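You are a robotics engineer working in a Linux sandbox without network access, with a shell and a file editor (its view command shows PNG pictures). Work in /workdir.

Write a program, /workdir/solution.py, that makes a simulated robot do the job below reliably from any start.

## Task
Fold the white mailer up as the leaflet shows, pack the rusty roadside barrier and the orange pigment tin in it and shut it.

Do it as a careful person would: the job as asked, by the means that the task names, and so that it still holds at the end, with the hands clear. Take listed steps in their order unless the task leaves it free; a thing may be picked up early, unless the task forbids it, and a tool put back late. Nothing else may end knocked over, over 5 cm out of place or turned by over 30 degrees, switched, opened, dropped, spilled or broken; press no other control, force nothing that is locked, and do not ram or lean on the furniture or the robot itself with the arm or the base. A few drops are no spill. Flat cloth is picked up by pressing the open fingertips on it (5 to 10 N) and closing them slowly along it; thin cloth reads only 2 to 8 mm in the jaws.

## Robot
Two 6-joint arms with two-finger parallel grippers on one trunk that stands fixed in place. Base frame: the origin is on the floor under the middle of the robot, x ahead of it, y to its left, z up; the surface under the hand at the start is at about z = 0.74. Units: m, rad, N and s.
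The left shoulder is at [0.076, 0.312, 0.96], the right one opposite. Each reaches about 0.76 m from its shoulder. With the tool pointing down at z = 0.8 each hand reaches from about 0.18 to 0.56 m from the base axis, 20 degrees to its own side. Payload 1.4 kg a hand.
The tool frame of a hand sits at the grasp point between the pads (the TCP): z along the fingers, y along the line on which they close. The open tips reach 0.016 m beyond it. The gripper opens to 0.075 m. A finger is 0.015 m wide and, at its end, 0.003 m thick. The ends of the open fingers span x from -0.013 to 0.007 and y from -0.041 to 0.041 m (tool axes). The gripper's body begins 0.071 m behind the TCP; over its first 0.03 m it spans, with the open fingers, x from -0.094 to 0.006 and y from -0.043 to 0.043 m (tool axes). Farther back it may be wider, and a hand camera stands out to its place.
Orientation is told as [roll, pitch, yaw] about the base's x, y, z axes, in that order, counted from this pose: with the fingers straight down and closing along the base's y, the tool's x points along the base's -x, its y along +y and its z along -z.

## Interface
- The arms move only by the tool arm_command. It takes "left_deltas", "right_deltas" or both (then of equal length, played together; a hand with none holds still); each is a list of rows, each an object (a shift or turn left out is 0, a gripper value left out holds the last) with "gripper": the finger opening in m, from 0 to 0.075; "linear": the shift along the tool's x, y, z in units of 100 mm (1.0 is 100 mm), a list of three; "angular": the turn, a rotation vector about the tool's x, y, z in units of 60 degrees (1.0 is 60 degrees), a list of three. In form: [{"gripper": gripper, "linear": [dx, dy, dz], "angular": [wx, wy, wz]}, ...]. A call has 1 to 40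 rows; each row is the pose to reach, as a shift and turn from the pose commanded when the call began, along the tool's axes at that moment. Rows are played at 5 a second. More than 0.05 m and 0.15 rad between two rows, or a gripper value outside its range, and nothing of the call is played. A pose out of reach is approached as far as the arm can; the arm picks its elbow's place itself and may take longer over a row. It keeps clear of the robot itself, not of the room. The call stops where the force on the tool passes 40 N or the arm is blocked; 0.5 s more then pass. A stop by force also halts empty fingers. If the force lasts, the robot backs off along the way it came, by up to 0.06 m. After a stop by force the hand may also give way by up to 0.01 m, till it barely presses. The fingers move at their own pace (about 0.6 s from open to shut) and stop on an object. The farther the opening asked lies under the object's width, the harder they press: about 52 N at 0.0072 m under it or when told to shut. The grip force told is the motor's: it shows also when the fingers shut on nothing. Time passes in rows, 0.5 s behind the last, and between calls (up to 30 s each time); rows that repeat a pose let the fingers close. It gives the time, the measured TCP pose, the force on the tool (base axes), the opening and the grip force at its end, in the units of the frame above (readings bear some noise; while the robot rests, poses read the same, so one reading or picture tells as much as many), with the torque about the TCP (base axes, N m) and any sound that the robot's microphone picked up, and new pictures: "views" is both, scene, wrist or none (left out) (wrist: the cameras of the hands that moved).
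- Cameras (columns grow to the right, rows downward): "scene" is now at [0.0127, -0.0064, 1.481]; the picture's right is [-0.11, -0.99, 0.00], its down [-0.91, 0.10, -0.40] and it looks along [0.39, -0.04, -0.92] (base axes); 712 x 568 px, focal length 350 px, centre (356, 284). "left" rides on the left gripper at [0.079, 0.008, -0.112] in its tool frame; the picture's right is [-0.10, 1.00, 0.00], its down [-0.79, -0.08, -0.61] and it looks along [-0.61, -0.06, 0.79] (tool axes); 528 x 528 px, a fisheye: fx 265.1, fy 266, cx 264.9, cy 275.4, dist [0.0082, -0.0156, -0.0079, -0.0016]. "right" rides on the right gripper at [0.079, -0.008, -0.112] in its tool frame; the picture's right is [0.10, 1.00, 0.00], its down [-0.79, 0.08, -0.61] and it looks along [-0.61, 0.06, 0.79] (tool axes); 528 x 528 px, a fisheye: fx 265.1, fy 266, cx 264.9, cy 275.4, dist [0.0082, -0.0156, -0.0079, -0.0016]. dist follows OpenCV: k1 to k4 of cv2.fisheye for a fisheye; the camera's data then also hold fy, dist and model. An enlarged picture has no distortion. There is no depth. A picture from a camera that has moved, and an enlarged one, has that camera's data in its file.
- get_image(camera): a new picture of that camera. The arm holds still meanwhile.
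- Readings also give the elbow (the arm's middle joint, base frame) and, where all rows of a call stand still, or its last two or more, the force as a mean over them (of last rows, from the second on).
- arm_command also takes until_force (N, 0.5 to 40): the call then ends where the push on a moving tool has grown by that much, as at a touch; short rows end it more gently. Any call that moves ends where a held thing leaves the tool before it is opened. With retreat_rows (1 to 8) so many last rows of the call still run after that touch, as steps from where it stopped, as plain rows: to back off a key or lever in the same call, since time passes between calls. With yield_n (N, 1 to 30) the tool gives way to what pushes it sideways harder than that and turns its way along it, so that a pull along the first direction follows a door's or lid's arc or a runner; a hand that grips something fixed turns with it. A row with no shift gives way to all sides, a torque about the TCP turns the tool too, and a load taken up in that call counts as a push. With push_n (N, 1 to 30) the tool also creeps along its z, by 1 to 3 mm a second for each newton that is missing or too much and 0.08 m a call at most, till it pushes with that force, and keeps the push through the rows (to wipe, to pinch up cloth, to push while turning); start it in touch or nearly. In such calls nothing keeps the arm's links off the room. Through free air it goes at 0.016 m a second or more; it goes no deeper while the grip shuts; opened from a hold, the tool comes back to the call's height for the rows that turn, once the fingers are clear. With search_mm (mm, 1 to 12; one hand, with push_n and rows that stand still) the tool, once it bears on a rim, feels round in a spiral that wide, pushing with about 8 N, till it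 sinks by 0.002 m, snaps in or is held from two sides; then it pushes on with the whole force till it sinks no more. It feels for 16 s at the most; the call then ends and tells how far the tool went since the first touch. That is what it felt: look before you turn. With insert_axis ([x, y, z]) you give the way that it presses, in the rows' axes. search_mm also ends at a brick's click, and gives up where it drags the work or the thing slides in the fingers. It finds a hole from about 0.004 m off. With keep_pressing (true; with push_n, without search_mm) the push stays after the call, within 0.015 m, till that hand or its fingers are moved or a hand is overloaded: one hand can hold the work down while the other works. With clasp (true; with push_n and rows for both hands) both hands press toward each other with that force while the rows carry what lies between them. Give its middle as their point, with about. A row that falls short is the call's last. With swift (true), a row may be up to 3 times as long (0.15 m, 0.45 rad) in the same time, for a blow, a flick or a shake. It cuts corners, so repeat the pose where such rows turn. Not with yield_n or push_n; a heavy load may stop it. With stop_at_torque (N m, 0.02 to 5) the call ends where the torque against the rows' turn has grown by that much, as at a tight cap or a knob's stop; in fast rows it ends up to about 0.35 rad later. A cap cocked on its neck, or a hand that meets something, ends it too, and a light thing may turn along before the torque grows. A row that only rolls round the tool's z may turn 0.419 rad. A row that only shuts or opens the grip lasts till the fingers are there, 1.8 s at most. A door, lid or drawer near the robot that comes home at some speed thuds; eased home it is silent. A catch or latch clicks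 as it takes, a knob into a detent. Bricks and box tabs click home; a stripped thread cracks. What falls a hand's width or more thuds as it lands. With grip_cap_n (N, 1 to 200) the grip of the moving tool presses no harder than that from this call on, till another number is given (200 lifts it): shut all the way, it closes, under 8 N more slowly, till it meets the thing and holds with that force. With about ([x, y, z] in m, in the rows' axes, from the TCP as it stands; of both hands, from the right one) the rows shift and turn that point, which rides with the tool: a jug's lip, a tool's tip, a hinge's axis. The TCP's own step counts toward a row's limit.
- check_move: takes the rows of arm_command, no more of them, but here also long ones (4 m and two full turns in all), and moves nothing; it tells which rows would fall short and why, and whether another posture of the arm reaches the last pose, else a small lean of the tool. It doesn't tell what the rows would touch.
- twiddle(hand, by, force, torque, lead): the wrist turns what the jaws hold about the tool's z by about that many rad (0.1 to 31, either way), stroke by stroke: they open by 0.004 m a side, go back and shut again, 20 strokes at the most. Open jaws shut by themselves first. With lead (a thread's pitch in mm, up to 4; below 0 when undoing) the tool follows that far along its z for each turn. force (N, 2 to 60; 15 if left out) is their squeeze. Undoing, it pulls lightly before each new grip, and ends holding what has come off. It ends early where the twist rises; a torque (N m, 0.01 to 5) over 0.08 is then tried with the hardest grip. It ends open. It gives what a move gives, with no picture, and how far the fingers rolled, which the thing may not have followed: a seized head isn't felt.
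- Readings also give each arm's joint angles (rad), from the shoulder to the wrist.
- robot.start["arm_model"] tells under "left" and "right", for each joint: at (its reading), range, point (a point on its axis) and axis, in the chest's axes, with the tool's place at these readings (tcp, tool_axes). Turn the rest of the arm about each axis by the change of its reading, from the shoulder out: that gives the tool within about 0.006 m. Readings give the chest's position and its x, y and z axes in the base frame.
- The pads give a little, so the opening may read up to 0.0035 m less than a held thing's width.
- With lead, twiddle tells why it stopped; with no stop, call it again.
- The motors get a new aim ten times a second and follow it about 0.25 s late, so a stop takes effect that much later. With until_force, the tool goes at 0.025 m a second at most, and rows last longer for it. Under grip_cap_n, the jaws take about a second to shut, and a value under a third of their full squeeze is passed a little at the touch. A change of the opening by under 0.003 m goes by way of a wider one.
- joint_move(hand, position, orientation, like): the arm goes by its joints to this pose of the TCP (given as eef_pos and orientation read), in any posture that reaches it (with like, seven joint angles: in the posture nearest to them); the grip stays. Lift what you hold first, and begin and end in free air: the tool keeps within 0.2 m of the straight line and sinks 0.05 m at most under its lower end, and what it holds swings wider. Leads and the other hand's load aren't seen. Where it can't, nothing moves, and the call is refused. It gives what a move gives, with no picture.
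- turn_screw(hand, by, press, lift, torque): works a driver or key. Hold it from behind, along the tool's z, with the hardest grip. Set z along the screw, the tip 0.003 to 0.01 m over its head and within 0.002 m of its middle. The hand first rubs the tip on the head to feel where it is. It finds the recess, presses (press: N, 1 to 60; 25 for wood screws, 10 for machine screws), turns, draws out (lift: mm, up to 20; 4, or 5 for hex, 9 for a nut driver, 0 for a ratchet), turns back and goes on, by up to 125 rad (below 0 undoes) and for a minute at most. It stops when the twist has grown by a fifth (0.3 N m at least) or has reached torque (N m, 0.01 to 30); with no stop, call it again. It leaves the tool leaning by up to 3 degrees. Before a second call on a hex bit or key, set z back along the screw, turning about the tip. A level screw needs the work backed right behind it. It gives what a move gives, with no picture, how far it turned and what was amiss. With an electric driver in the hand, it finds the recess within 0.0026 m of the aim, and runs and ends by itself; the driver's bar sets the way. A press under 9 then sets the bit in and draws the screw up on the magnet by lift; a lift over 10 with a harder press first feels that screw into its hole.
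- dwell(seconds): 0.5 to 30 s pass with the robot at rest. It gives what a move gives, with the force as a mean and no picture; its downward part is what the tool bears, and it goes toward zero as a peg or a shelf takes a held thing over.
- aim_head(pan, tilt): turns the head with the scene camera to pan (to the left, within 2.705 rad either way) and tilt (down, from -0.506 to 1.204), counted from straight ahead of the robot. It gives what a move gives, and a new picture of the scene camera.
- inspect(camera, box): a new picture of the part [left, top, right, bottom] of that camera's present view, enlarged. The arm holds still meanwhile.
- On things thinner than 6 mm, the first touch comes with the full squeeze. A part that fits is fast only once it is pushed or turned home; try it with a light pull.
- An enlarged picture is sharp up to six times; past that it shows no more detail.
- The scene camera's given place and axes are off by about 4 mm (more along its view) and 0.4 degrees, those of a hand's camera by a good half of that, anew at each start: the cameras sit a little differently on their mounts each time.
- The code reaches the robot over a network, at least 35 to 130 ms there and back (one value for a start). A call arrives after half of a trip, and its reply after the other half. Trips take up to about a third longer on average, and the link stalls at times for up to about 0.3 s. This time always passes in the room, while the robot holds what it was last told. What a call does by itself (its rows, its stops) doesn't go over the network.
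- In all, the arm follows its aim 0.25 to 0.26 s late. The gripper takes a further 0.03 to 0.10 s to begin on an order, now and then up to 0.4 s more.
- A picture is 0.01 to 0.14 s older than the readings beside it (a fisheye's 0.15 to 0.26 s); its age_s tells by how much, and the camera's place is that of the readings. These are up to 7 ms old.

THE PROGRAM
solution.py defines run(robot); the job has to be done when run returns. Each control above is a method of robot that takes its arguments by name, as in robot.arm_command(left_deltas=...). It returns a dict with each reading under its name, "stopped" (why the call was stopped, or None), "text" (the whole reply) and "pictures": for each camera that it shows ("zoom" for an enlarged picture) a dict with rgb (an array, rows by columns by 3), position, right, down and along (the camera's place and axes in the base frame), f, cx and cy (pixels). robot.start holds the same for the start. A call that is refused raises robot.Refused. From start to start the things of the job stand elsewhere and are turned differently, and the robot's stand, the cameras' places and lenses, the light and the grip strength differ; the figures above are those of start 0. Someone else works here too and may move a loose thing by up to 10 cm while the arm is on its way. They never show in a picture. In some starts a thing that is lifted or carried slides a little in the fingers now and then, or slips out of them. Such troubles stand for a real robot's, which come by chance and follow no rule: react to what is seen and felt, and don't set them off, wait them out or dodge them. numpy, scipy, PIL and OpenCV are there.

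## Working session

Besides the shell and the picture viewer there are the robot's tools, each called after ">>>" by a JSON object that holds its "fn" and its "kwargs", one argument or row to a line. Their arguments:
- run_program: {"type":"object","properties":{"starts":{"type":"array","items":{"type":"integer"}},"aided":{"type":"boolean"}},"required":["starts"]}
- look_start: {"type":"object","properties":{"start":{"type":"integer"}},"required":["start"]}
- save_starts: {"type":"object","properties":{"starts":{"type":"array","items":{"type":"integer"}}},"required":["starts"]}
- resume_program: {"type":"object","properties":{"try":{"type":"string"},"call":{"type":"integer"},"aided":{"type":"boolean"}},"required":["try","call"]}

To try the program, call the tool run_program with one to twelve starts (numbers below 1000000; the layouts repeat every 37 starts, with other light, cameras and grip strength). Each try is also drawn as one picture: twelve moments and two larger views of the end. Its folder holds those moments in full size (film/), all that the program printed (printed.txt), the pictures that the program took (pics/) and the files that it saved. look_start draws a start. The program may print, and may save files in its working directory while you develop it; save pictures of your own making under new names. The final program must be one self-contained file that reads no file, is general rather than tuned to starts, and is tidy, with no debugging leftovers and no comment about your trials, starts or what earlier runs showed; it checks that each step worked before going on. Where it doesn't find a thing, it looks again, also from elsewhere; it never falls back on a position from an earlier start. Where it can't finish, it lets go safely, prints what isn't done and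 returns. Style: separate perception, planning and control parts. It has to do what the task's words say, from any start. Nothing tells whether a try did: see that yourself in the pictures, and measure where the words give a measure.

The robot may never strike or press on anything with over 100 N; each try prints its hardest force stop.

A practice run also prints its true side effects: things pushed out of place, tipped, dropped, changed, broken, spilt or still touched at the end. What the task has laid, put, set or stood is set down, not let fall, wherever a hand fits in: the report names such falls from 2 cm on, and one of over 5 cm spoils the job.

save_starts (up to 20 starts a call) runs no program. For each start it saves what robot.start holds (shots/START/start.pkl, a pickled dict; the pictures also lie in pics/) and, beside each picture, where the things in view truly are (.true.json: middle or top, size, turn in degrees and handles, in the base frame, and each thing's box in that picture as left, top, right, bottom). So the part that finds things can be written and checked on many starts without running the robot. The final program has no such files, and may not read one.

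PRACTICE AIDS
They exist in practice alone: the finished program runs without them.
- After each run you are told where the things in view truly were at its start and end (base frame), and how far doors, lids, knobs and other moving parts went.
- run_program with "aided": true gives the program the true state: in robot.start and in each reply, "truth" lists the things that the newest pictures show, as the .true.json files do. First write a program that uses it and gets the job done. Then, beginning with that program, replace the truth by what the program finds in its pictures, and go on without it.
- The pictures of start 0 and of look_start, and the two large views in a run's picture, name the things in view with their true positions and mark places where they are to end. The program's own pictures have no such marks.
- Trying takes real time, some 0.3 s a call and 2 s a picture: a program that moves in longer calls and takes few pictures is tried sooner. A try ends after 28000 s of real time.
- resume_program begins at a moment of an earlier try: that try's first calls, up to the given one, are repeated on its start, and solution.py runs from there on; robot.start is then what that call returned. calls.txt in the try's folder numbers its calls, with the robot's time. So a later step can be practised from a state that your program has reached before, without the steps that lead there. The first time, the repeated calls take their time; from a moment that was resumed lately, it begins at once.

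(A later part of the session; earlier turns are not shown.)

```bash
cd /workdir; ls dev; wc -l dev/{core,model,vision,survey,plan,strokes,moves,ctrl,eyes,work,skills,job,main}.py; cat mk.sh mkd.sh dry.sh
```

```text
core.py
ctrl.py
dbg.py
dry.py
e10.py
e11.py
e12.py
e13.py
e14.py
e15.py
e16.py
e17.py
e18.py
e19.py
e20.py
e21.py
e22.py
e23.py
e24.py
e25.py
e26.py
e27.py
e28.py
e29.py
ed.py
evl.py
eyes.py
fake.py
g1.py
g2.py
job.py
layouts.pkl
lib.py
main.py
model.py
mont.py
moves.py
old
old2
plan.py
scan.py
skills.py
strokes.py
survey.py
t10.py
t11.py
t12.py
t13.py
t14.py
t15.py
t16.py
t17.py
t18.py
t19.py
t20.py
t21.py
t22.py
t23.py
t24.py
t25.py
t26.py
t27.py
t30.py
t31.py
t32.py
t33.py
t9.py
top.py
undef.py
util.py
vision.py
why.py
work.py
   154 dev/core.py
   190 dev/model.py
   239 dev/vision.py
   161 dev/survey.py
   308 dev/plan.py
   284 dev/strokes.py
   208 dev/moves.py
   157 dev/ctrl.py
   149 dev/eyes.py
   235 dev/work.py
   217 dev/skills.py
   301 dev/job.py
    14 dev/main.py
  2617 total
#!/bin/bash
cd /workdir/dev; out=""; for f in "$@"; do out="$out $f.py"; done; cat $out > ../solution.py; python3 -m py_compile ../solution.py
python3 undef.py
./mk.sh core model vision survey plan strokes moves ctrl eyes work skills job dbg "$@"
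#!/bin/bash
# dry.sh starts... : two at a time
export OMP_NUM_THREADS=1; cd /workdir
printf '%s\n' "$@" | xargs -P2 -I{} sh -c 'timeout 400 python3 dev/dry.py {} > /tmp/d{}.txt 2>&1'
for s in "$@"; do cut -c1-500 /tmp/d$s.txt | head -16; done
```

```bash
cd /workdir; cat dev/job.py dev/main.py dev/e29.py
```

```text
HANDLES = ("front", "left inner", "right inner", "left back ear", "right back ear")
CLAMPS = (clamp_move, front_clamp_move)
GRIPPABLE, WELL_UP, AJAR = 21, 28, 30
RAISING_PLACE = (0.40, 0.2, -26)
WORKING_PLACE = (0.42, 0.08, -79)
SECOND_PLACE = (0.44, 0.03, -96)
CLOSING_PLACE = (0.38, 0.03, -102)


class Job(Skills):
    sliding = back_is_up = False

    def achieve(self, what, done, act, tries=4):
        """Acts till the pictures show it done; where the hands find no way, the mailer is laid otherwise."""
        mishaps = 0
        for _ in range(tries):
            try:
                if self.mailer.tipped and not self.sliding:
                    self.right_up()
                if done():
                    return
                act()
            except (Astray, Stuck) as trouble:
                was_tipped = self.mailer.tipped
                self.find_again()
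                mishaps += isinstance(trouble, Stuck) + (was_tipped or not self.mailer.tipped)
                if mishaps > 1:
                    self.lay_otherwise(mishaps - 2)
        if not done():
            raise Stuck(what)

    def persist(self, step):
        """Begins a step anew where even the way back to a known state went astray."""
        for _ in range(3):
            try:
                return step()
            except (Astray, self.hands.robot.Refused):
                self.sliding = False
                with contextlib.suppress(Astray):
                    self.find_again() if self.calibrated else self.clear_hands()
        raise Stuck("things keep getting in the way")

    def lay_otherwise(self, choice):
        places = [pose for pose in self.planner.places(self.mailer, self.home()) if not self.lies_at(pose)]
        if self.handles() and len(places) > choice and not self.sliding:
            self.slide_to(places[choice])

    def home(self):
        """Where the mailer is best worked on: beside the leaflet while it is flat, then between the hands."""
        m, room = self.mailer, self.room
        if all(map(m.latched, HANDS)):
            x, y, yaw = CLOSING_PLACE
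        elif m.locked():
            x, y, yaw = SECOND_PLACE
        elif self.back_is_up:
            x, y, yaw = WORKING_PLACE
        elif min(m[side + " back ear"] for side in HANDS) > 62:
            x, y, yaw = max(RAISING_PLACE[0], room.near + 0.135), min(RAISING_PLACE[1], room.left - 0.27), RAISING_PLACE[2]
        else:
            x, y, yaw = max(0.37, room.near + 0.15), room.left - 0.27, -88
        return self.free_place(m, (x, y, yaw))

    def free_place(self, mailer, liked):
        liked = np.array([max(liked[0], self.room.near + 0.075), *liked[1:]])
        return next(iter(self.planner.places(mailer, liked)), liked)

    def lies_at(self, pose, leeway=1.0):
        m = self.mailer
        return max(np.linalg.norm(m.origin[:2] - pose[:2]) / 0.012, abs((m.yaw - pose[2] + 180) % 360 - 180) / 4) < leeway

    def handles(self):
        m = self.mailer
        bases = {"front": "floor", "left inner": "left wall", "right inner": "right wall"}
        return ["front"] if m.locked() else [name for name in HANDLES if m[name] > GRIPPABLE and m[bases.get(name, "back")] < 10]

    def slide_to(self, goal):
        def slide():
            way = self.planner.slide_way(self.mailer, goal)
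            if way is None:
                raise Stuck("the mailer has no free way to where the hands reach it")
            for count in (24, 17, 11, 6):
                plan = self.plan(*(slide_move(self.mailer, name, way[:count]) for name in self.handles()))
                if plan.cost < 40:
                    break
            self.bend(plan, *self.handles())
        self.sliding, leeway = True, iter((1.0, 1.2, 1.7, 2.2, 2.7, 3.2, 0))
        with contextlib.suppress(Stuck):
            self.achieve("the mailer can't be slid", lambda: self.lies_at(goal, next(leeway)), slide, 6)
        self.sliding = False

    def where_best(self, weigh, good):
        """What weigh(mailer) gives, as a cost and a plan; where the mailer lies badly for it, it is slid elsewhere first."""
        cost, plan = weigh(self.mailer)
        for _ in range(2):
            if cost < good or not self.handles():
                break
            best = min(cost, 100) - 5, None
            for tried, pose in enumerate(self.planner.places(self.mailer, self.home())):
                if best[0] > (good / 2 if tried < 16 else good + 30) and not self.lies_at(pose):
                    best = min(best, (weigh(self.mailer.laid(*pose))[0], pose), key=lambda pair: pair[0])
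            if best[1] is None:
                break
            self.slide_to(best[1])
            cost, plan = weigh(self.mailer)
        return plan

    def reach(self, *moves, good=15):
        """A plan for one of these moves."""
        def weigh(mailer):
            plan = self.plan(*moves, mailer=mailer)
            return plan.cost, plan
        return self.where_best(weigh, good)

    def hold_for(self, *choices, held=None):
        """A plan for the other hand's hold; a choice is that hold's move and the moves to be made under it.

        held is the state into which the hold brings the mailer, if it changes it.
        """
        def weigh(mailer):
            best = np.inf, None
            for choice in choices:
                if best[0] > 15:
                    best = min(best, self.plan_hold(mailer, held or mailer, *choice), key=lambda pair: pair[0])
            return best
        return self.where_best(weigh, 28)

    def lift_edge(self, name):
        """Pinches a flat panel up till it rests high enough to be gripped."""
        self.achieve(f"the {name} doesn't come up", lambda: self.mailer[name] > WELL_UP,
                     lambda: self.pinch(self.reach(pinch_move(name), good=7), name), 8)

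    def lift_edges(self, names):
        """Those that the hands get at best come first."""
        while low := [name for name in names if self.mailer[name] <= GRIPPABLE]:
            self.lift_edge(min(low, key=lambda name: self.plan(pinch_move(name), rounds=3).cost))

    def fold_ear(self, ear, move):
        self.achieve(f"the {ear} doesn't stay in", lambda: self.mailer[ear] > 70,
                     lambda: self.bend(self.reach(move), ear, ear.split()[1]))

    def raise_back(self):
        """Lifts the back wall by an ear till it rests half way up."""
        def lifts(angle):
            return [back_wall_move(side, angle) for side in HANDS]

        def lift():
            plan = self.plan(*lifts(106))
            if plan.cost > 12:
                plan = self.reach(*lifts(84 if self.mailer["back"] < 14 else 106), good=12)
            self.bend(plan, "back", "left back ear", "right back ear")
        enough = iter((40, 40, 38, 36, 34, 32, 28))
        self.achieve("the back wall doesn't come up", lambda: self.mailer["back"] > next(enough), lift, 6)
        self.back_is_up = True

    def right_up(self):
        """Rights a mailer that has tipped; best by the back wall, which rests higher for it."""
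        plan = self.plan(*(back_wall_move(side, angle) for angle in (88, 70) for side in HANDS))
        if plan.cost < 15:
            self.bend(plan, "back", "left back ear", "right back ear")
        else:
            self.pin(self.plan(*map(pin_move, HANDS)))
            self.let_go()

    def stand_front(self):
        """Folds the front wall down over the floor, from where it springs back upright."""
        enough = iter((83, 83, 82, 81, 70))

        def flatten():
            hold = self.hold_for(*((side_pin_move, flatten_move(hand)) for hand in HANDS))
            self.pin(hold)
            plan = self.plan(flatten_move(other(hold.hand)))
            self.flatten(plan)
            self.let_go()
            self.look(plan.hand, unsure={"front": (55, 105), "left front ear": (-55, 5), "right front ear": (-55, 5)})
        self.achieve("the front wall doesn't stay up", lambda: self.mailer["front"] > next(enough), flatten)

    def lift_side(self, side):
        wall, inner = side + " wall", side + " inner"

        def lift():
            if self.mailer.latched(other(side)) and not self.holding:
                self.pin(self.hold_for(*((clamp, side_move(side), roll_move(side)) for clamp in CLAMPS)))
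            elif not self.holding:
                self.pin(self.hold_for((pin_move, side_move(side))))
            self.bend(self.plan(side_move(side)), wall, inner)
        self.achieve(f"the {wall} doesn't come up", lambda: self.mailer[wall] > 22, lift)

    def roll_in(self, side):
        """The other hand holds the mailer down, and the back wall upright while no side does."""
        wall, first = side + " wall", not self.mailer.latched(other(side))

        def roll_propped():
            self.lift_side(side)
            self.let_go()
            place = self.free_place(self.mailer.folded({"back": 66}), WORKING_PLACE)
            hold = self.hold_for((prop_move, roll_move(side)), held=self.mailer.laid(*place).folded({"back": 89}))
            prop = self.prop(hold)
            plan = self.plan(roll_move(side), mailer=self.mailer.folded({"back": 89}), beside=self.planner.swept(hold.hand, prop["rise"]))
            self.roll(plan, side, prop)
            self.let_go()
            if not self.mailer.latched(side):
                self.look(hold.hand, unsure={"back": (15, 50), **{s + " back ear": (55, 90) for s in HANDS}})

        def roll_clamped():
            self.lift_side(side)
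            if not self.holding:
                self.pin(self.hold_for(*((clamp, roll_move(side)) for clamp in CLAMPS)))
            self.roll(self.plan(roll_move(side)), side)
        self.achieve(f"the {wall} doesn't lock", lambda: self.mailer.latched(side), roll_propped if first else roll_clamped, 5)
        self.let_go()

    def crease(self, name, move, enough):
        self.achieve(f"the {name} doesn't stay bent", lambda: self.mailer[name] > enough,
                     lambda: self.bend(self.reach(move), name))

    def flatten_wing(self, side):
        """Pinches a wing against the lid, from where it springs back square."""
        wing, enough = side + " wing", iter((86, 86, 84, 82, 78))

        def flatten():
            if not self.holding:
                self.pin(self.hold_for((front_clamp_move, wing_flat_move(side))))
            self.close(self.plan(wing_flat_move(side)))
            self.look(side, unsure={wing: (35, 115)})
        self.achieve(f"the {wing} doesn't stay square", lambda: self.mailer[wing] > next(enough), flatten)
        self.let_go()

    def shut(self):
        """Tucks the flap in, presses the lid home and sees, with the hands away, that it stays so."""
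        def press():
            if self.mailer.ajar > AJAR:
                self.crease("flap", flap_move(110), 45 if self.mailer.ajar > 70 else 0)
                self.pin(self.hold_for(*((backstop_move, tuck_move(hand)) for hand in HANDS)))
                self.tuck(self.plan(tuck_move(other(self.holding[0]))))
            if self.mailer.ajar < AJAR:
                self.close(self.reach(shut_move()))
                self.clear_hands()
                self.look(guesses=self.possible_states())
                pressed.append(self.mailer.ajar < AJAR)
        pressed = []
        self.achieve("the lid doesn't stay shut", lambda: any(pressed), press, 6)

    def clear_table(self):
        """Sets the goods aside where they would be in the way of the folding."""
        for name in (*GOODS, *GOODS):
            try:
                plans = (self.plan(aside_move(self.room, name, pose)) for pose in self.planner.spots(name, self.mailer, WORKING_PLACE))
                plan = next((plan for plan in plans if plan.cost < 15), None)
                if plan:
                    self.carry(plan, name)
            except Astray:
                self.find_again()

    def pack(self, name):
        def packed():
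            return self.mailer.encloses(self.room.blocks[name].rim(), 5 if name == "barrier" else 0).all()
        self.achieve(f"the {name} isn't in the mailer", packed, lambda: self.carry(self.plan(pack_move(self.room, name)), name), 6)

    def fold_ends(self):
        for side in HANDS:
            self.fold_ear(side + " back ear", back_ear_move(side))
        self.raise_back()

    def fold_front(self):
        self.slide_to(self.home())
        self.stand_front()
        for side in HANDS:
            self.fold_ear(side + " front ear", front_ear_move(side))

    def fold_side(self, side):
        if self.mailer.latched(other(side)):
            self.slide_to(self.home())
        self.roll_in(side)

    def pack_goods(self):
        self.slide_to(self.home())
        for name in GOODS:
            self.pack(name)
        for name in GOODS:
            del self.room.blocks[name]

    def fold_wings(self):
        for side in HANDS:
            self.crease(side + " wing", wing_move(side, 100), 36)
        for side in HANDS:
            self.flatten_wing(side)

    def steps(self):
        return [("find the things", self.survey),
                ("learn the errors of arms and cameras", self.calibrate),
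                ("set the goods aside", self.clear_table),
                ("raise the edges of the blank", lambda: self.lift_edges(HANDLES)),
                ("fold the back wall and its ears", self.fold_ends),
                ("fold the front wall and its ears", self.fold_front),
                ("roll the right side in", lambda: self.fold_side("right")),
                ("roll the left side in", lambda: self.fold_side("left")),
                ("pack the barrier and the tin", self.pack_goods),
                ("fold the wings of the lid", self.fold_wings),
                ("shut the lid", self.shut)]


def run(robot):
    job = Job(robot)
    steps = job.steps()
    for done, (_, step) in enumerate(steps):
        try:
            job.persist(step)
        except Exception as trouble:
            with contextlib.suppress(Stuck, Astray, robot.Refused):
                job.clear_hands()
            print(f"Stopped: {trouble}. Not done: {'; '.join(what for what, _ in steps[done:])}.")
            return
    print("The mailer is folded, packed and shut.")
EACH=False; RECOVER=14; LIMIT=4000
def goods(J):
    print('  ',{k:(b.centre.round(3).tolist(),round(np.degrees(b.yaw))) for k,b in J.room.blocks.items() if k in GOODS},[(np.round(TR[k]['centre'],3).tolist(),TR[k]['yaw'],TR[k].get('tilt')) for k in ('rusty roadside barrier','orange pigment tin') if k in TR])
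def nth(i): return lambda J:J.steps()[i][1]()
STAGES=[('sur',sur),('cal',cal),('aside',lambda J:(J.clear_table(),goods(J)))]+[(n,nth(i)) for i,n in enumerate('edges ends front right left pack wings shut'.split(),3)]+[('end',goods)]
def run(robot):
    stages(robot,Job,STAGES)
```

```bash
cd /workdir; cat dev/work.py dev/skills.py
```

```text
HEAD_TURNS = (0.0, 1.15), (0.3, 1.1), (-0.3, 1.1), (0.0, 1.2)


class Stuck(Exception):
    """A step can't be done."""


class Astray(Exception):
    """Things aren't as a stroke took them to be."""


def other(hand):
    return HANDS[1 - HANDS.index(hand)]


class Workplace:
    """What the robot knows of the table, and its ways to look and to get about."""

    def __init__(self, robot):
        self.hands, self.room = Hands(robot), Room()
        self.eyes, self.planner = Eyes(robot, self.hands), Planner(self.room, {hand: self.hands[hand].kin for hand in HANDS})
        self.mailer = self.wood = self.holding = None
        self.unsure, self.calibrated = {}, False

    def obstacle(self, hand):
        """The other arm as it stands."""
        arm = self.hands[other(hand)]
        return arm_balls(arm.kin, arm.angles(), arm.width), RADII

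    def go(self, hand, q, opening, load=None):
        arm = self.hands[hand]
        way = self.planner.route(hand, arm.target, q, max(opening, arm.width), self.mailer, self.obstacle(hand), load)
        if way is None:
            raise Stuck(f"the {hand} hand finds no free way")
        if not self.hands.travel(hand, way, opening):
            raise Astray

    def go_to(self, hand, step, load=None):
        self.hands[hand].shift = np.zeros(3)
        self.go(hand, self.hands[hand].goal(step)[0], step.opening, load)

    def park(self, hand):
        kin = self.hands[hand].kin
        q = kin.inverse(np.array([0.17, 0.55 * kin.side, 1.0]), rot(UP, 0.9 * kin.side) @ DOWN)[0]
        if np.abs(q - self.hands[hand].target).max() > 0.2:
            self.go(hand, q, OPEN)

    def survey(self):
        """Finds the table, the blank, the leaflet and the goods with the arms out of the way."""
        for hand in HANDS:
            self.park(hand)
        for pan, tilt in HEAD_TURNS:
            view = self.eyes.scene(pan, tilt)
            top = Overhead(view, (0.1, -0.6), (0.95, 0.75), 0.005)
            self.wood = wood_colour(top)
            found = [] if self.wood is None else find_mailer(view, self.wood, Mailer([0.4, 0.15, TABLE], np.eye(3)))
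            if found:
                self.mailer = found[0]
                break
        else:
            raise Stuck("the flat mailer isn't to be seen")
        room = self.room
        table = room.near, room.far, room.right, room.left = find_table(top, self.wood)
        room.far = max(room.far, room.near + 0.55)
        leaflet = find_leaflet(top, self.wood, table, covered_by(self.mailer, view, top, 0.02))
        room.blocks["next table"] = Block((0.6, room.right - 0.33, TABLE), (0.8, 0.6, 0.18))
        room.blocks["leaflet"] = leaflet or leaflet_at(room.near + 0.33, room.right + 0.48, 0.0, 0.5)

    def spot(self, name, view, near, within):
        """One of the goods as a view shows it near this block, or None."""
        inside = self.mailer.encloses(near.centre)
        ground = TABLE + CARD * inside, self.mailer.encloses if inside else self.room.bears
        rough = find_good(name, view, near.centre[:2], within, 0.002, *ground)
        return rough and find_good(name, view, rough.centre[:2], 0.006, 0.001, *ground, rough.yaw + np.radians(np.arange(-3, 4)))

    def find_goods(self, names):
        """Looks for these goods all over the table, with the hands out of the way."""
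        room = self.room
        middle, within = np.array([room.near + 0.18, (room.right + room.left) / 2]), np.array([0.2, 0.46])
        for name in names:
            for pan, tilt in HEAD_TURNS:
                view, found = self.eyes.scene(pan, tilt), None
                if name in room.blocks:
                    found = self.spot(name, self.eyes.close_up(room.blocks[name].rim(), 50), room.blocks[name], 0.03)
                rough = None if found else find_good(name, view, middle, within, 0.0025, TABLE, room.bears)
                found = found or (rough and self.spot(name, self.eyes.close_up(rough.rim(), 50), rough, 0.03))
                if found:
                    room.blocks[name] = found
                    break
            else:
                raise Stuck(f"the {name} isn't to be seen")

    def blank_in_scene(self):
        """The flat blank as the scene camera alone places it, or None if it isn't where it was."""
        view = self.eyes.close_up(rim_of(self.mailer), 25)
        view.spread = np.array([0.001, 0.001, 0.006, 0.002, 0.002, 0.001])
        blank, agreed, expected = fit_mailer(self.mailer, [view], LOOSE, CUT_AT_START)
        return blank if agreed.sum() > 0.6 * expected.sum() else None

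    def sight_blank(self, hand):
        """Looks at the flat blank from several sides, and learns the hand's errors from its outline."""
        sights, mounts = [], []
        for q in self.planner.lookouts(hand, self.mailer, 6):
            self.go(hand, q, OPEN)
            view, read = self.eyes.raw(hand)
            mounts += [error for error in [self.eyes.learn_mount(hand, view, read)] if error is not None]
            sights += filter(None, [self.eyes.sight(hand, view, read, self.mailer)])
            self.eyes.calibrate(hand, sights, np.median(mounts or [np.zeros(3)], 0))
        self.park(hand)
        return len(sights) > 2

    def calibrate(self):
        """Learns the errors of both arms and all cameras; the blank has to lie still meanwhile."""
        for _ in range(4):
            blank = self.blank_in_scene()
            if blank is not None:
                self.mailer = blank
                after = all(map(self.sight_blank, HANDS)) and self.blank_in_scene()
                if after and np.abs(rim_of(after) - rim_of(blank)).max() < 0.005:
                    self.eyes.calibrate_head(blank)
                    self.calibrated = True
                    return self.find_goods(GOODS)
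            for hand in HANDS:
                self.eyes.calibrate(hand, [], np.zeros(3))
            self.survey()
        raise Stuck("the flat mailer doesn't lie still")

    def look(self, *hands, unsure=None, guesses=None):
        """Brings the mailer's state up to date, and the places of the hands that look.

        unsure gives the angles between which some creases may be; guesses are other states, each with such angles.
        """
        views = [self.eyes.wrist(hand) for hand in hands]
        hubs = [view.hub for view in views]
        views.append(self.eyes.close_up(rim_of(self.mailer)))
        self.unsure.update(unsure or {})
        tried = []
        for guess, spans in guesses or [(self.mailer, self.unsure)]:
            seen = [copy.copy(view) for view in views]
            fit = self.eyes.track(guess, seen, spans)
            tried.append((merit(fit), fit[0], seen, guess, spans))
        score, mailer, views, self.mailer, self.unsure = max(tried, key=lambda attempt: attempt[0])
        if score < 0:
            raise Astray
        self.mailer, self.unsure = mailer, {}
        for hand, view, hub in zip(hands, views, hubs):
            self.hands[hand].shift = view.hub - hub

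    def withdraw(self, hand, wider=14):
        """Opens a hand that is near the mailer a little, and draws it back and up."""
        arm = self.hands[hand]
        p, R = arm.kin.forward(arm.angles())[:2]
        if p[2] < TABLE + 0.11 or self.room.gaps(arm_balls(arm.kin, arm.angles(), arm.width), self.mailer).min() < 3:
            way = [Step(p + shift, R, (0, 0, 0), min(arm.width + wider, OPEN), None)
                   for shift in (0 * UP, -0.03 * R[:, 2], -0.05 * R[:, 2] + 0.05 * UP)]
            arm.shift = np.zeros(3)
            self.hands.insist(hand, [step for step in way if arm.kin.inverse(step.p, R)[1] > 0] or way[:1], grip_cap_n=200)

    def let_go(self):
        """Ends the hold that one hand has on the mailer; a back wall that only this held up comes down with it."""
        if self.holding:
            hand, steps = self.holding
            self.hands.follow(hand, steps)
            if steps[0].mailer["back"] > steps[-1].mailer["back"] + 10:
                self.mailer = self.mailer.laid(*steps[-1].mailer.pose).folded({"back": steps[-1].mailer["back"]})
        self.holding = None

    def clear_hands(self):
        working = other(self.holding[0]) if self.holding else HANDS[0]
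        self.withdraw(working)
        self.let_go()
        self.withdraw(other(working))
        for hand in sorted(HANDS, key=lambda hand: -self.hands[hand].place()[2]):
            self.park(hand)

    def possible_states(self):
        """What the mailer may be like once no hand holds it: states, each with the angles between which creases may be."""
        m = self.mailer
        if m.locked() and m["flap"] > 30:
            return [(m.lid_at(8, 90), {"lid": (70, 98)}),
                    *((m.lid_at(ajar, 65), {"lid": (75 - ajar, 110 - ajar), "flap": (40, 105)}) for ajar in (48, 82))]
        loose = {name: (sprung_back(m[name]) - 12, m[name] + 20) for name in list(INDEX)[1:] if m[name] > 10}
        states = [(m.upright, {name: span for name in INDEX if (span := self.unsure.get(name, loose.get(name)))})]
        if m["front"] > 60 and m["back"] > 20 and not m.locked():
            states += [(m.folded({"back": 33, "floor": tip}), {}) for tip in (33, 24, 15)]
        return states

    def find_again(self):
        """Takes the hands away and looks for the mailer, first round its last place and then all over the table."""
        self.clear_hands()
        for (pan, tilt), span in zip(HEAD_TURNS[:2] + HEAD_TURNS, [(0.16, 48)] * 2 + [(1.0, 180)] * 4):
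            view, fits = self.eyes.scene(pan, tilt), []
            for state, unsure in self.possible_states():
                for guess in find_mailer(view, self.wood, state, 3, *span):
                    fit = _, agreed, expected = self.eyes.track(guess, [self.eyes.close_up(rim_of(guess))], unsure, LOOSE)
                    if agreed.sum() > 0.55 * max(expected.sum(), 60):
                        fits.append(fit)
                    if agreed.sum() > 0.8 * max(expected.sum(), 60):
                        break
            if fits:
                self.mailer, self.unsure = max(fits, key=merit)[0], {}
                return self.find_goods([name for name in GOODS if name in self.room.blocks])
        raise Stuck("the mailer isn't to be seen")

    def plan(self, *moves, mailer=None, beside=None, rounds=5):
        """The best plan for any of these moves; from a cost of 100 on it can't be done."""
        mailer, best = mailer or self.mailer, None
        for move in moves:
            for hand in move.hands:
                if (self.holding and self.holding[0] == hand) or (best and best.cost < 2):
                    continue
                others = beside or (self.obstacle(hand) if self.holding else None)
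                cost, values = self.planner.choose(hand, lambda **v: move.build(mailer, **v), move.ranges, others, rounds)
                if best is None or cost < best.cost:
                    best = Plan(move, hand, cost, values)
        return best

    def set_out(self, plan):
        """Goes to where a stroke begins."""
        if plan.cost >= 100:
            raise Stuck(f"no hand can get at {plan.move.what}")
        if not self.holding:
            self.park(other(plan.hand))
        self.go_to(plan.hand, steps_of(plan(self.mailer))[0])

    def approach(self, plan):
        """Goes to where a stroke begins and gives it as it fits what the hand sees from there."""
        self.set_out(plan)
        planned = self.mailer
        self.look(plan.hand)
        if np.linalg.norm(self.mailer.at(0, -100) - planned.at(0, -100)) > 0.02:
            raise Astray
        return plan(self.mailer)


SEATING = (None, 9.7, 9.3, None, 10.1, 9.5, 9.0, None, 9.7, 9.3, None)


class Skills(Workplace):
    """The strokes as the hands play them."""

    def pinch(self, plan, name):
        hand, stroke, rest = plan.hand, self.approach(plan), self.mailer[name]
        self.hands.follow(hand, stroke["hover"])
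        self.hands.settle(hand)
        self.hands.follow(hand, stroke["land"])
        stroke = plan(self.mailer, held=self.hands.squeeze(hand, 40, 12))
        self.hands.anchor(hand, stroke["tip"][0])
        for step in stroke["tip"]:
            step.opening = 40
        self.hands.follow(hand, stroke["tip"])
        self.hands.follow(hand, stroke["leave"], grip_cap_n=200)
        self.mailer = stroke["leave"][-1].mailer
        self.look(hand, unsure={name: (rest - 3, self.mailer[name] + 30)})
        if self.mailer[name] < rest + 3:
            raise Astray

    def take(self, plan):
        """Grips a panel and leads it; gives the stroke."""
        hand, stroke = plan.hand, self.approach(plan)
        self.hands.follow(hand, stroke["reach"] + stroke["lead"][:1])
        width = self.hands.squeeze(hand, 0)
        if not 1 < width < 4.5:
            raise Astray
        self.hands.follow(hand, stroke["lead"][1:])
        return stroke

    def bend(self, plan, *names):
        """Leads a panel in a grip, lets go and looks at these creases; one that is eased back first gets time to set."""
        before, stroke = self.mailer, self.take(plan)
        if "ease" in stroke:
            self.hands.dwell(20)
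            self.hands.follow(plan.hand, stroke["ease"])
        self.hands.follow(plan.hand, stroke["leave"])
        self.mailer = stroke["leave"][-1].mailer
        self.look(plan.hand, unsure={name: (min(before[name], self.mailer[name] - 25), self.mailer[name] + 15) for name in names})

    def plan_hold(self, mailer, held, hold_move, *moves):
        """Plans the other hand's hold, which brings the mailer into the held state, so that it leaves room for these moves.

        Gives the whole cost and the plan for the hold.
        """
        tried, beside = [], None
        while len(tried) < 4 and all(cost > 12 for cost, _ in tried):
            state, steps, cost = held, [], 0.0
            for move in moves:
                plan = self.plan(move, mailer=state, beside=beside)
                steps, cost = steps + steps_of(plan(state)), cost + plan.cost
                state = steps[-1].mailer
            hold = self.plan(hold_move(other(plan.hand), [step.mailer for step in steps[4:-3:3]]), mailer=mailer,
                             beside=self.planner.swept(plan.hand, steps))
            tried.append((cost + hold.cost, hold))
            if beside is None and cost >= 100:
                break
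            beside = self.planner.swept(hold.hand, hold(mailer)["stay"][:1])
        return min(tried, key=lambda pair: pair[0])

    def pin(self, hold):
        stroke = self.approach(hold)
        landed = self.hands.follow(hold.hand, stroke["hover"] + stroke["land"])
        self.holding, self.mailer = (hold.hand, stroke["leave"]), self.mailer.upright
        if not landed or (stroke["hover"][0].opening > 0 and self.hands[hold.hand].width < 1):
            raise Astray

    def prop(self, hold):
        """Takes this hold; gives what is left of its stroke as it fits the place that the mailer has come to."""
        before, stroke = self.mailer, self.take(hold)
        self.holding, self.mailer = (hold.hand, stroke["lower"]), stroke["lead"][-1].mailer
        self.look(hold.hand)
        place = self.mailer.pose
        stroke = hold(before.laid(*place) if self.room.mailer_gaps(before, place) > 0.006 else before, place=place)
        self.holding = hold.hand, stroke["lower"]
        return stroke

    def flatten(self, plan):
        hand, stroke = plan.hand, self.approach(plan)
        self.hands.follow(hand, stroke["reach"] + stroke["lead"][:1])
        self.hands.squeeze(hand, 0)
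        self.hands.follow(hand, stroke["lead"][1:])
        for steps in stroke["press"], *[stroke["press"][-2:0:-1] + stroke["press"][2:]] * 2:
            self.hands.follow(hand, steps)
            self.hands.dwell(2)
        for steps in stroke["ease"][:2], stroke["ease"][2:]:
            self.hands.follow(hand, steps)
        self.hands.follow(hand, stroke["leave"])
        self.mailer = stroke["leave"][-1].mailer

    def seat(self, hand, stroke):
        """Works a roll's tabs into their slots, and tells whether they clicked.

        Squeezing levers the roll's top over the ears, pressing creases it; either sticks while the other lasts.
        SEATING gives the opening for each press on the tabs, and None for a press that creases.
        """
        hands, clicks = self.hands, self.hands.clicks
        for part in ("down", "close"):
            hands.insist(hand, stroke[part], grip_cap_n=25)
        for opening in SEATING:
            width = hands.squeeze(hand, 5, 8 if opening else 25)
            if width > 11:
                width = hands.squeeze(hand, 5, 25)
            if width < 5.5 or hands[hand].lag() > 0.025:
                break
            heard, steps = hands.clicks > clicks, stroke["crease"]
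            if opening and not heard and width < 12:
                steps = stroke["seat"]
                for step in steps:
                    step.opening = opening
            hands.squeeze(hand, steps[0].opening, 25)
            hands.insist(hand, steps)
            hands.squeeze(hand, 5, 25)
            hands.squeeze(hand, 13, 25)
            if heard:
                break
            hands.insist(hand, stroke["ease"])
        return hands.clicks > clicks

    def roll(self, plan, side, prop=None):
        """Rolls a side in and sees whether it stays; a prop brings the back wall upright once the side is up."""
        hand, stroke = plan.hand, self.approach(plan)
        wall, top, inner = (f"{side} {part}" for part in ("wall", "top", "inner"))
        if self.mailer[wall] < 18:
            raise Astray
        self.hands.follow(hand, stroke["reach"])
        self.hands.insist(hand, stroke["up"], together=True, grip_cap_n=25)
        if prop:
            self.hands.follow(other(hand), prop["rise"])
            self.mailer = self.mailer.folded({"back": 89})
        self.hands.insist(hand, stroke["over"], together=True)
        if self.hands[hand].lag() < 0.02 and self.seat(hand, stroke):
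            self.hands.insist(hand, stroke["leave"], grip_cap_n=200)
        else:
            self.withdraw(hand, 22)
        ears = {f"{side} {end} ear": 82 for end in ("front", "back")}
        locked = self.mailer.folded({name: 90 for name in (wall, top, inner, *ears)})
        sprung = [(self.mailer.folded({wall: 50, top: bent, inner: 64 + bent / 2, **ears}),
                   {wall: (28, 68), inner: (48, 95)}) for bent in (8, 28)]
        self.look(hand, guesses=[(locked, {"front": (75, 90)}), *sprung])
        if prop and self.mailer.latched(side):
            self.holding = other(hand), prop["leave"]

    def close(self, plan):
        """Plays a stroke that presses a part of the lid to its end."""
        hand, stroke = plan.hand, self.approach(plan)
        self.hands.follow(hand, stroke["reach"])
        self.hands.steer(hand, stroke["lead"], 0.03)
        self.hands.follow(hand, stroke["close"])
        self.hands[hand].trim = np.zeros(6)
        self.hands.follow(hand, stroke["leave"])
        self.mailer = stroke["leave"][-1].mailer

    def tuck(self, plan):
        hand, stroke = plan.hand, self.approach(plan)
        self.hands.follow(hand, stroke["reach"])
        reached = self.hands.steer(hand, stroke["close"])
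        self.hands[hand].trim = np.zeros(6)
        if reached >= len(stroke["close"]) - 3:
            self.hands.follow(hand, stroke["leave"])
        else:
            self.hands.follow(hand, stroke["close"][reached::-1] + stroke["reach"][::-1])
        self.let_go()
        self.mailer = stroke["leave"][-1].mailer
        self.look(hand, guesses=self.possible_states())

    def pick(self, plan, name):
        """Takes one of the goods where the hand's camera shows it; gives how wide it is in the fingers."""
        hand, blocks = plan.hand, self.room.blocks
        self.set_out(plan)
        seen = self.spot(name, self.eyes.wrist(hand), blocks[name], 0.04)
        if seen is None or abs(np.sin(seen.yaw - blocks[name].yaw)) > 0.3:
            raise Astray
        blocks[name] = Block(seen.centre, GOODS[name], blocks[name].yaw + np.arctan(np.tan(seen.yaw - blocks[name].yaw)))
        stroke = plan(self.mailer)
        self.hands.follow(hand, stroke["hover"] + stroke["reach"][:1])
        self.hands.settle(hand)
        self.hands.follow(hand, stroke["reach"][1:])
        width = self.hands.squeeze(hand, 0, 25)
        if not 12 < width < GOODS[name][1] / MM + 5:
            raise Astray
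        return width

    def carry(self, plan, name):
        """Sets one of the goods down elsewhere, or back where the way there fails, and looks where it stands."""
        hand, arm, blocks, width = plan.hand, self.hands[plan.hand], self.room.blocks, self.pick(plan, name)
        stroke, (p, R) = plan(self.mailer, width=width), arm.kin.forward(arm.angles())[:2]
        good, arrived = blocks[name], False
        load = (good.rim() - p) @ R
        try:
            if self.hands.follow(hand, stroke["lift"]):
                self.go_to(hand, stroke["set"][0], load)
                if self.mailer.encloses(stroke["set"][-1].p):
                    self.look(hand)
                arrived = True
        finally:
            if not arrived and abs(arm.width - width) < 5:
                self.go_to(hand, stroke["lift"][-1], load)
                self.hands.follow(hand, stroke["back"])
        if not arrived:
            raise Astray
        stroke = plan(self.mailer, width=width)
        self.hands.follow(hand, stroke["set"][:2])
        self.hands.settle(hand)
        self.hands.follow(hand, stroke["set"][2:])
        p_set, R_set = arm.kin.forward(arm.angles())[:2]
        left = Block(p_set + R_set @ R.T @ (good.centre - p), GOODS[name])
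        self.hands.squeeze(hand, stroke["leave"][0].opening)
        self.hands.follow(hand, stroke["leave"])
        seen = self.spot(name, self.eyes.wrist(hand), left, 0.03) or left
        blocks[name] = Block(seen.centre + arm.shift, GOODS[name], seen.yaw)
        if seen is left:
            raise Astray
```

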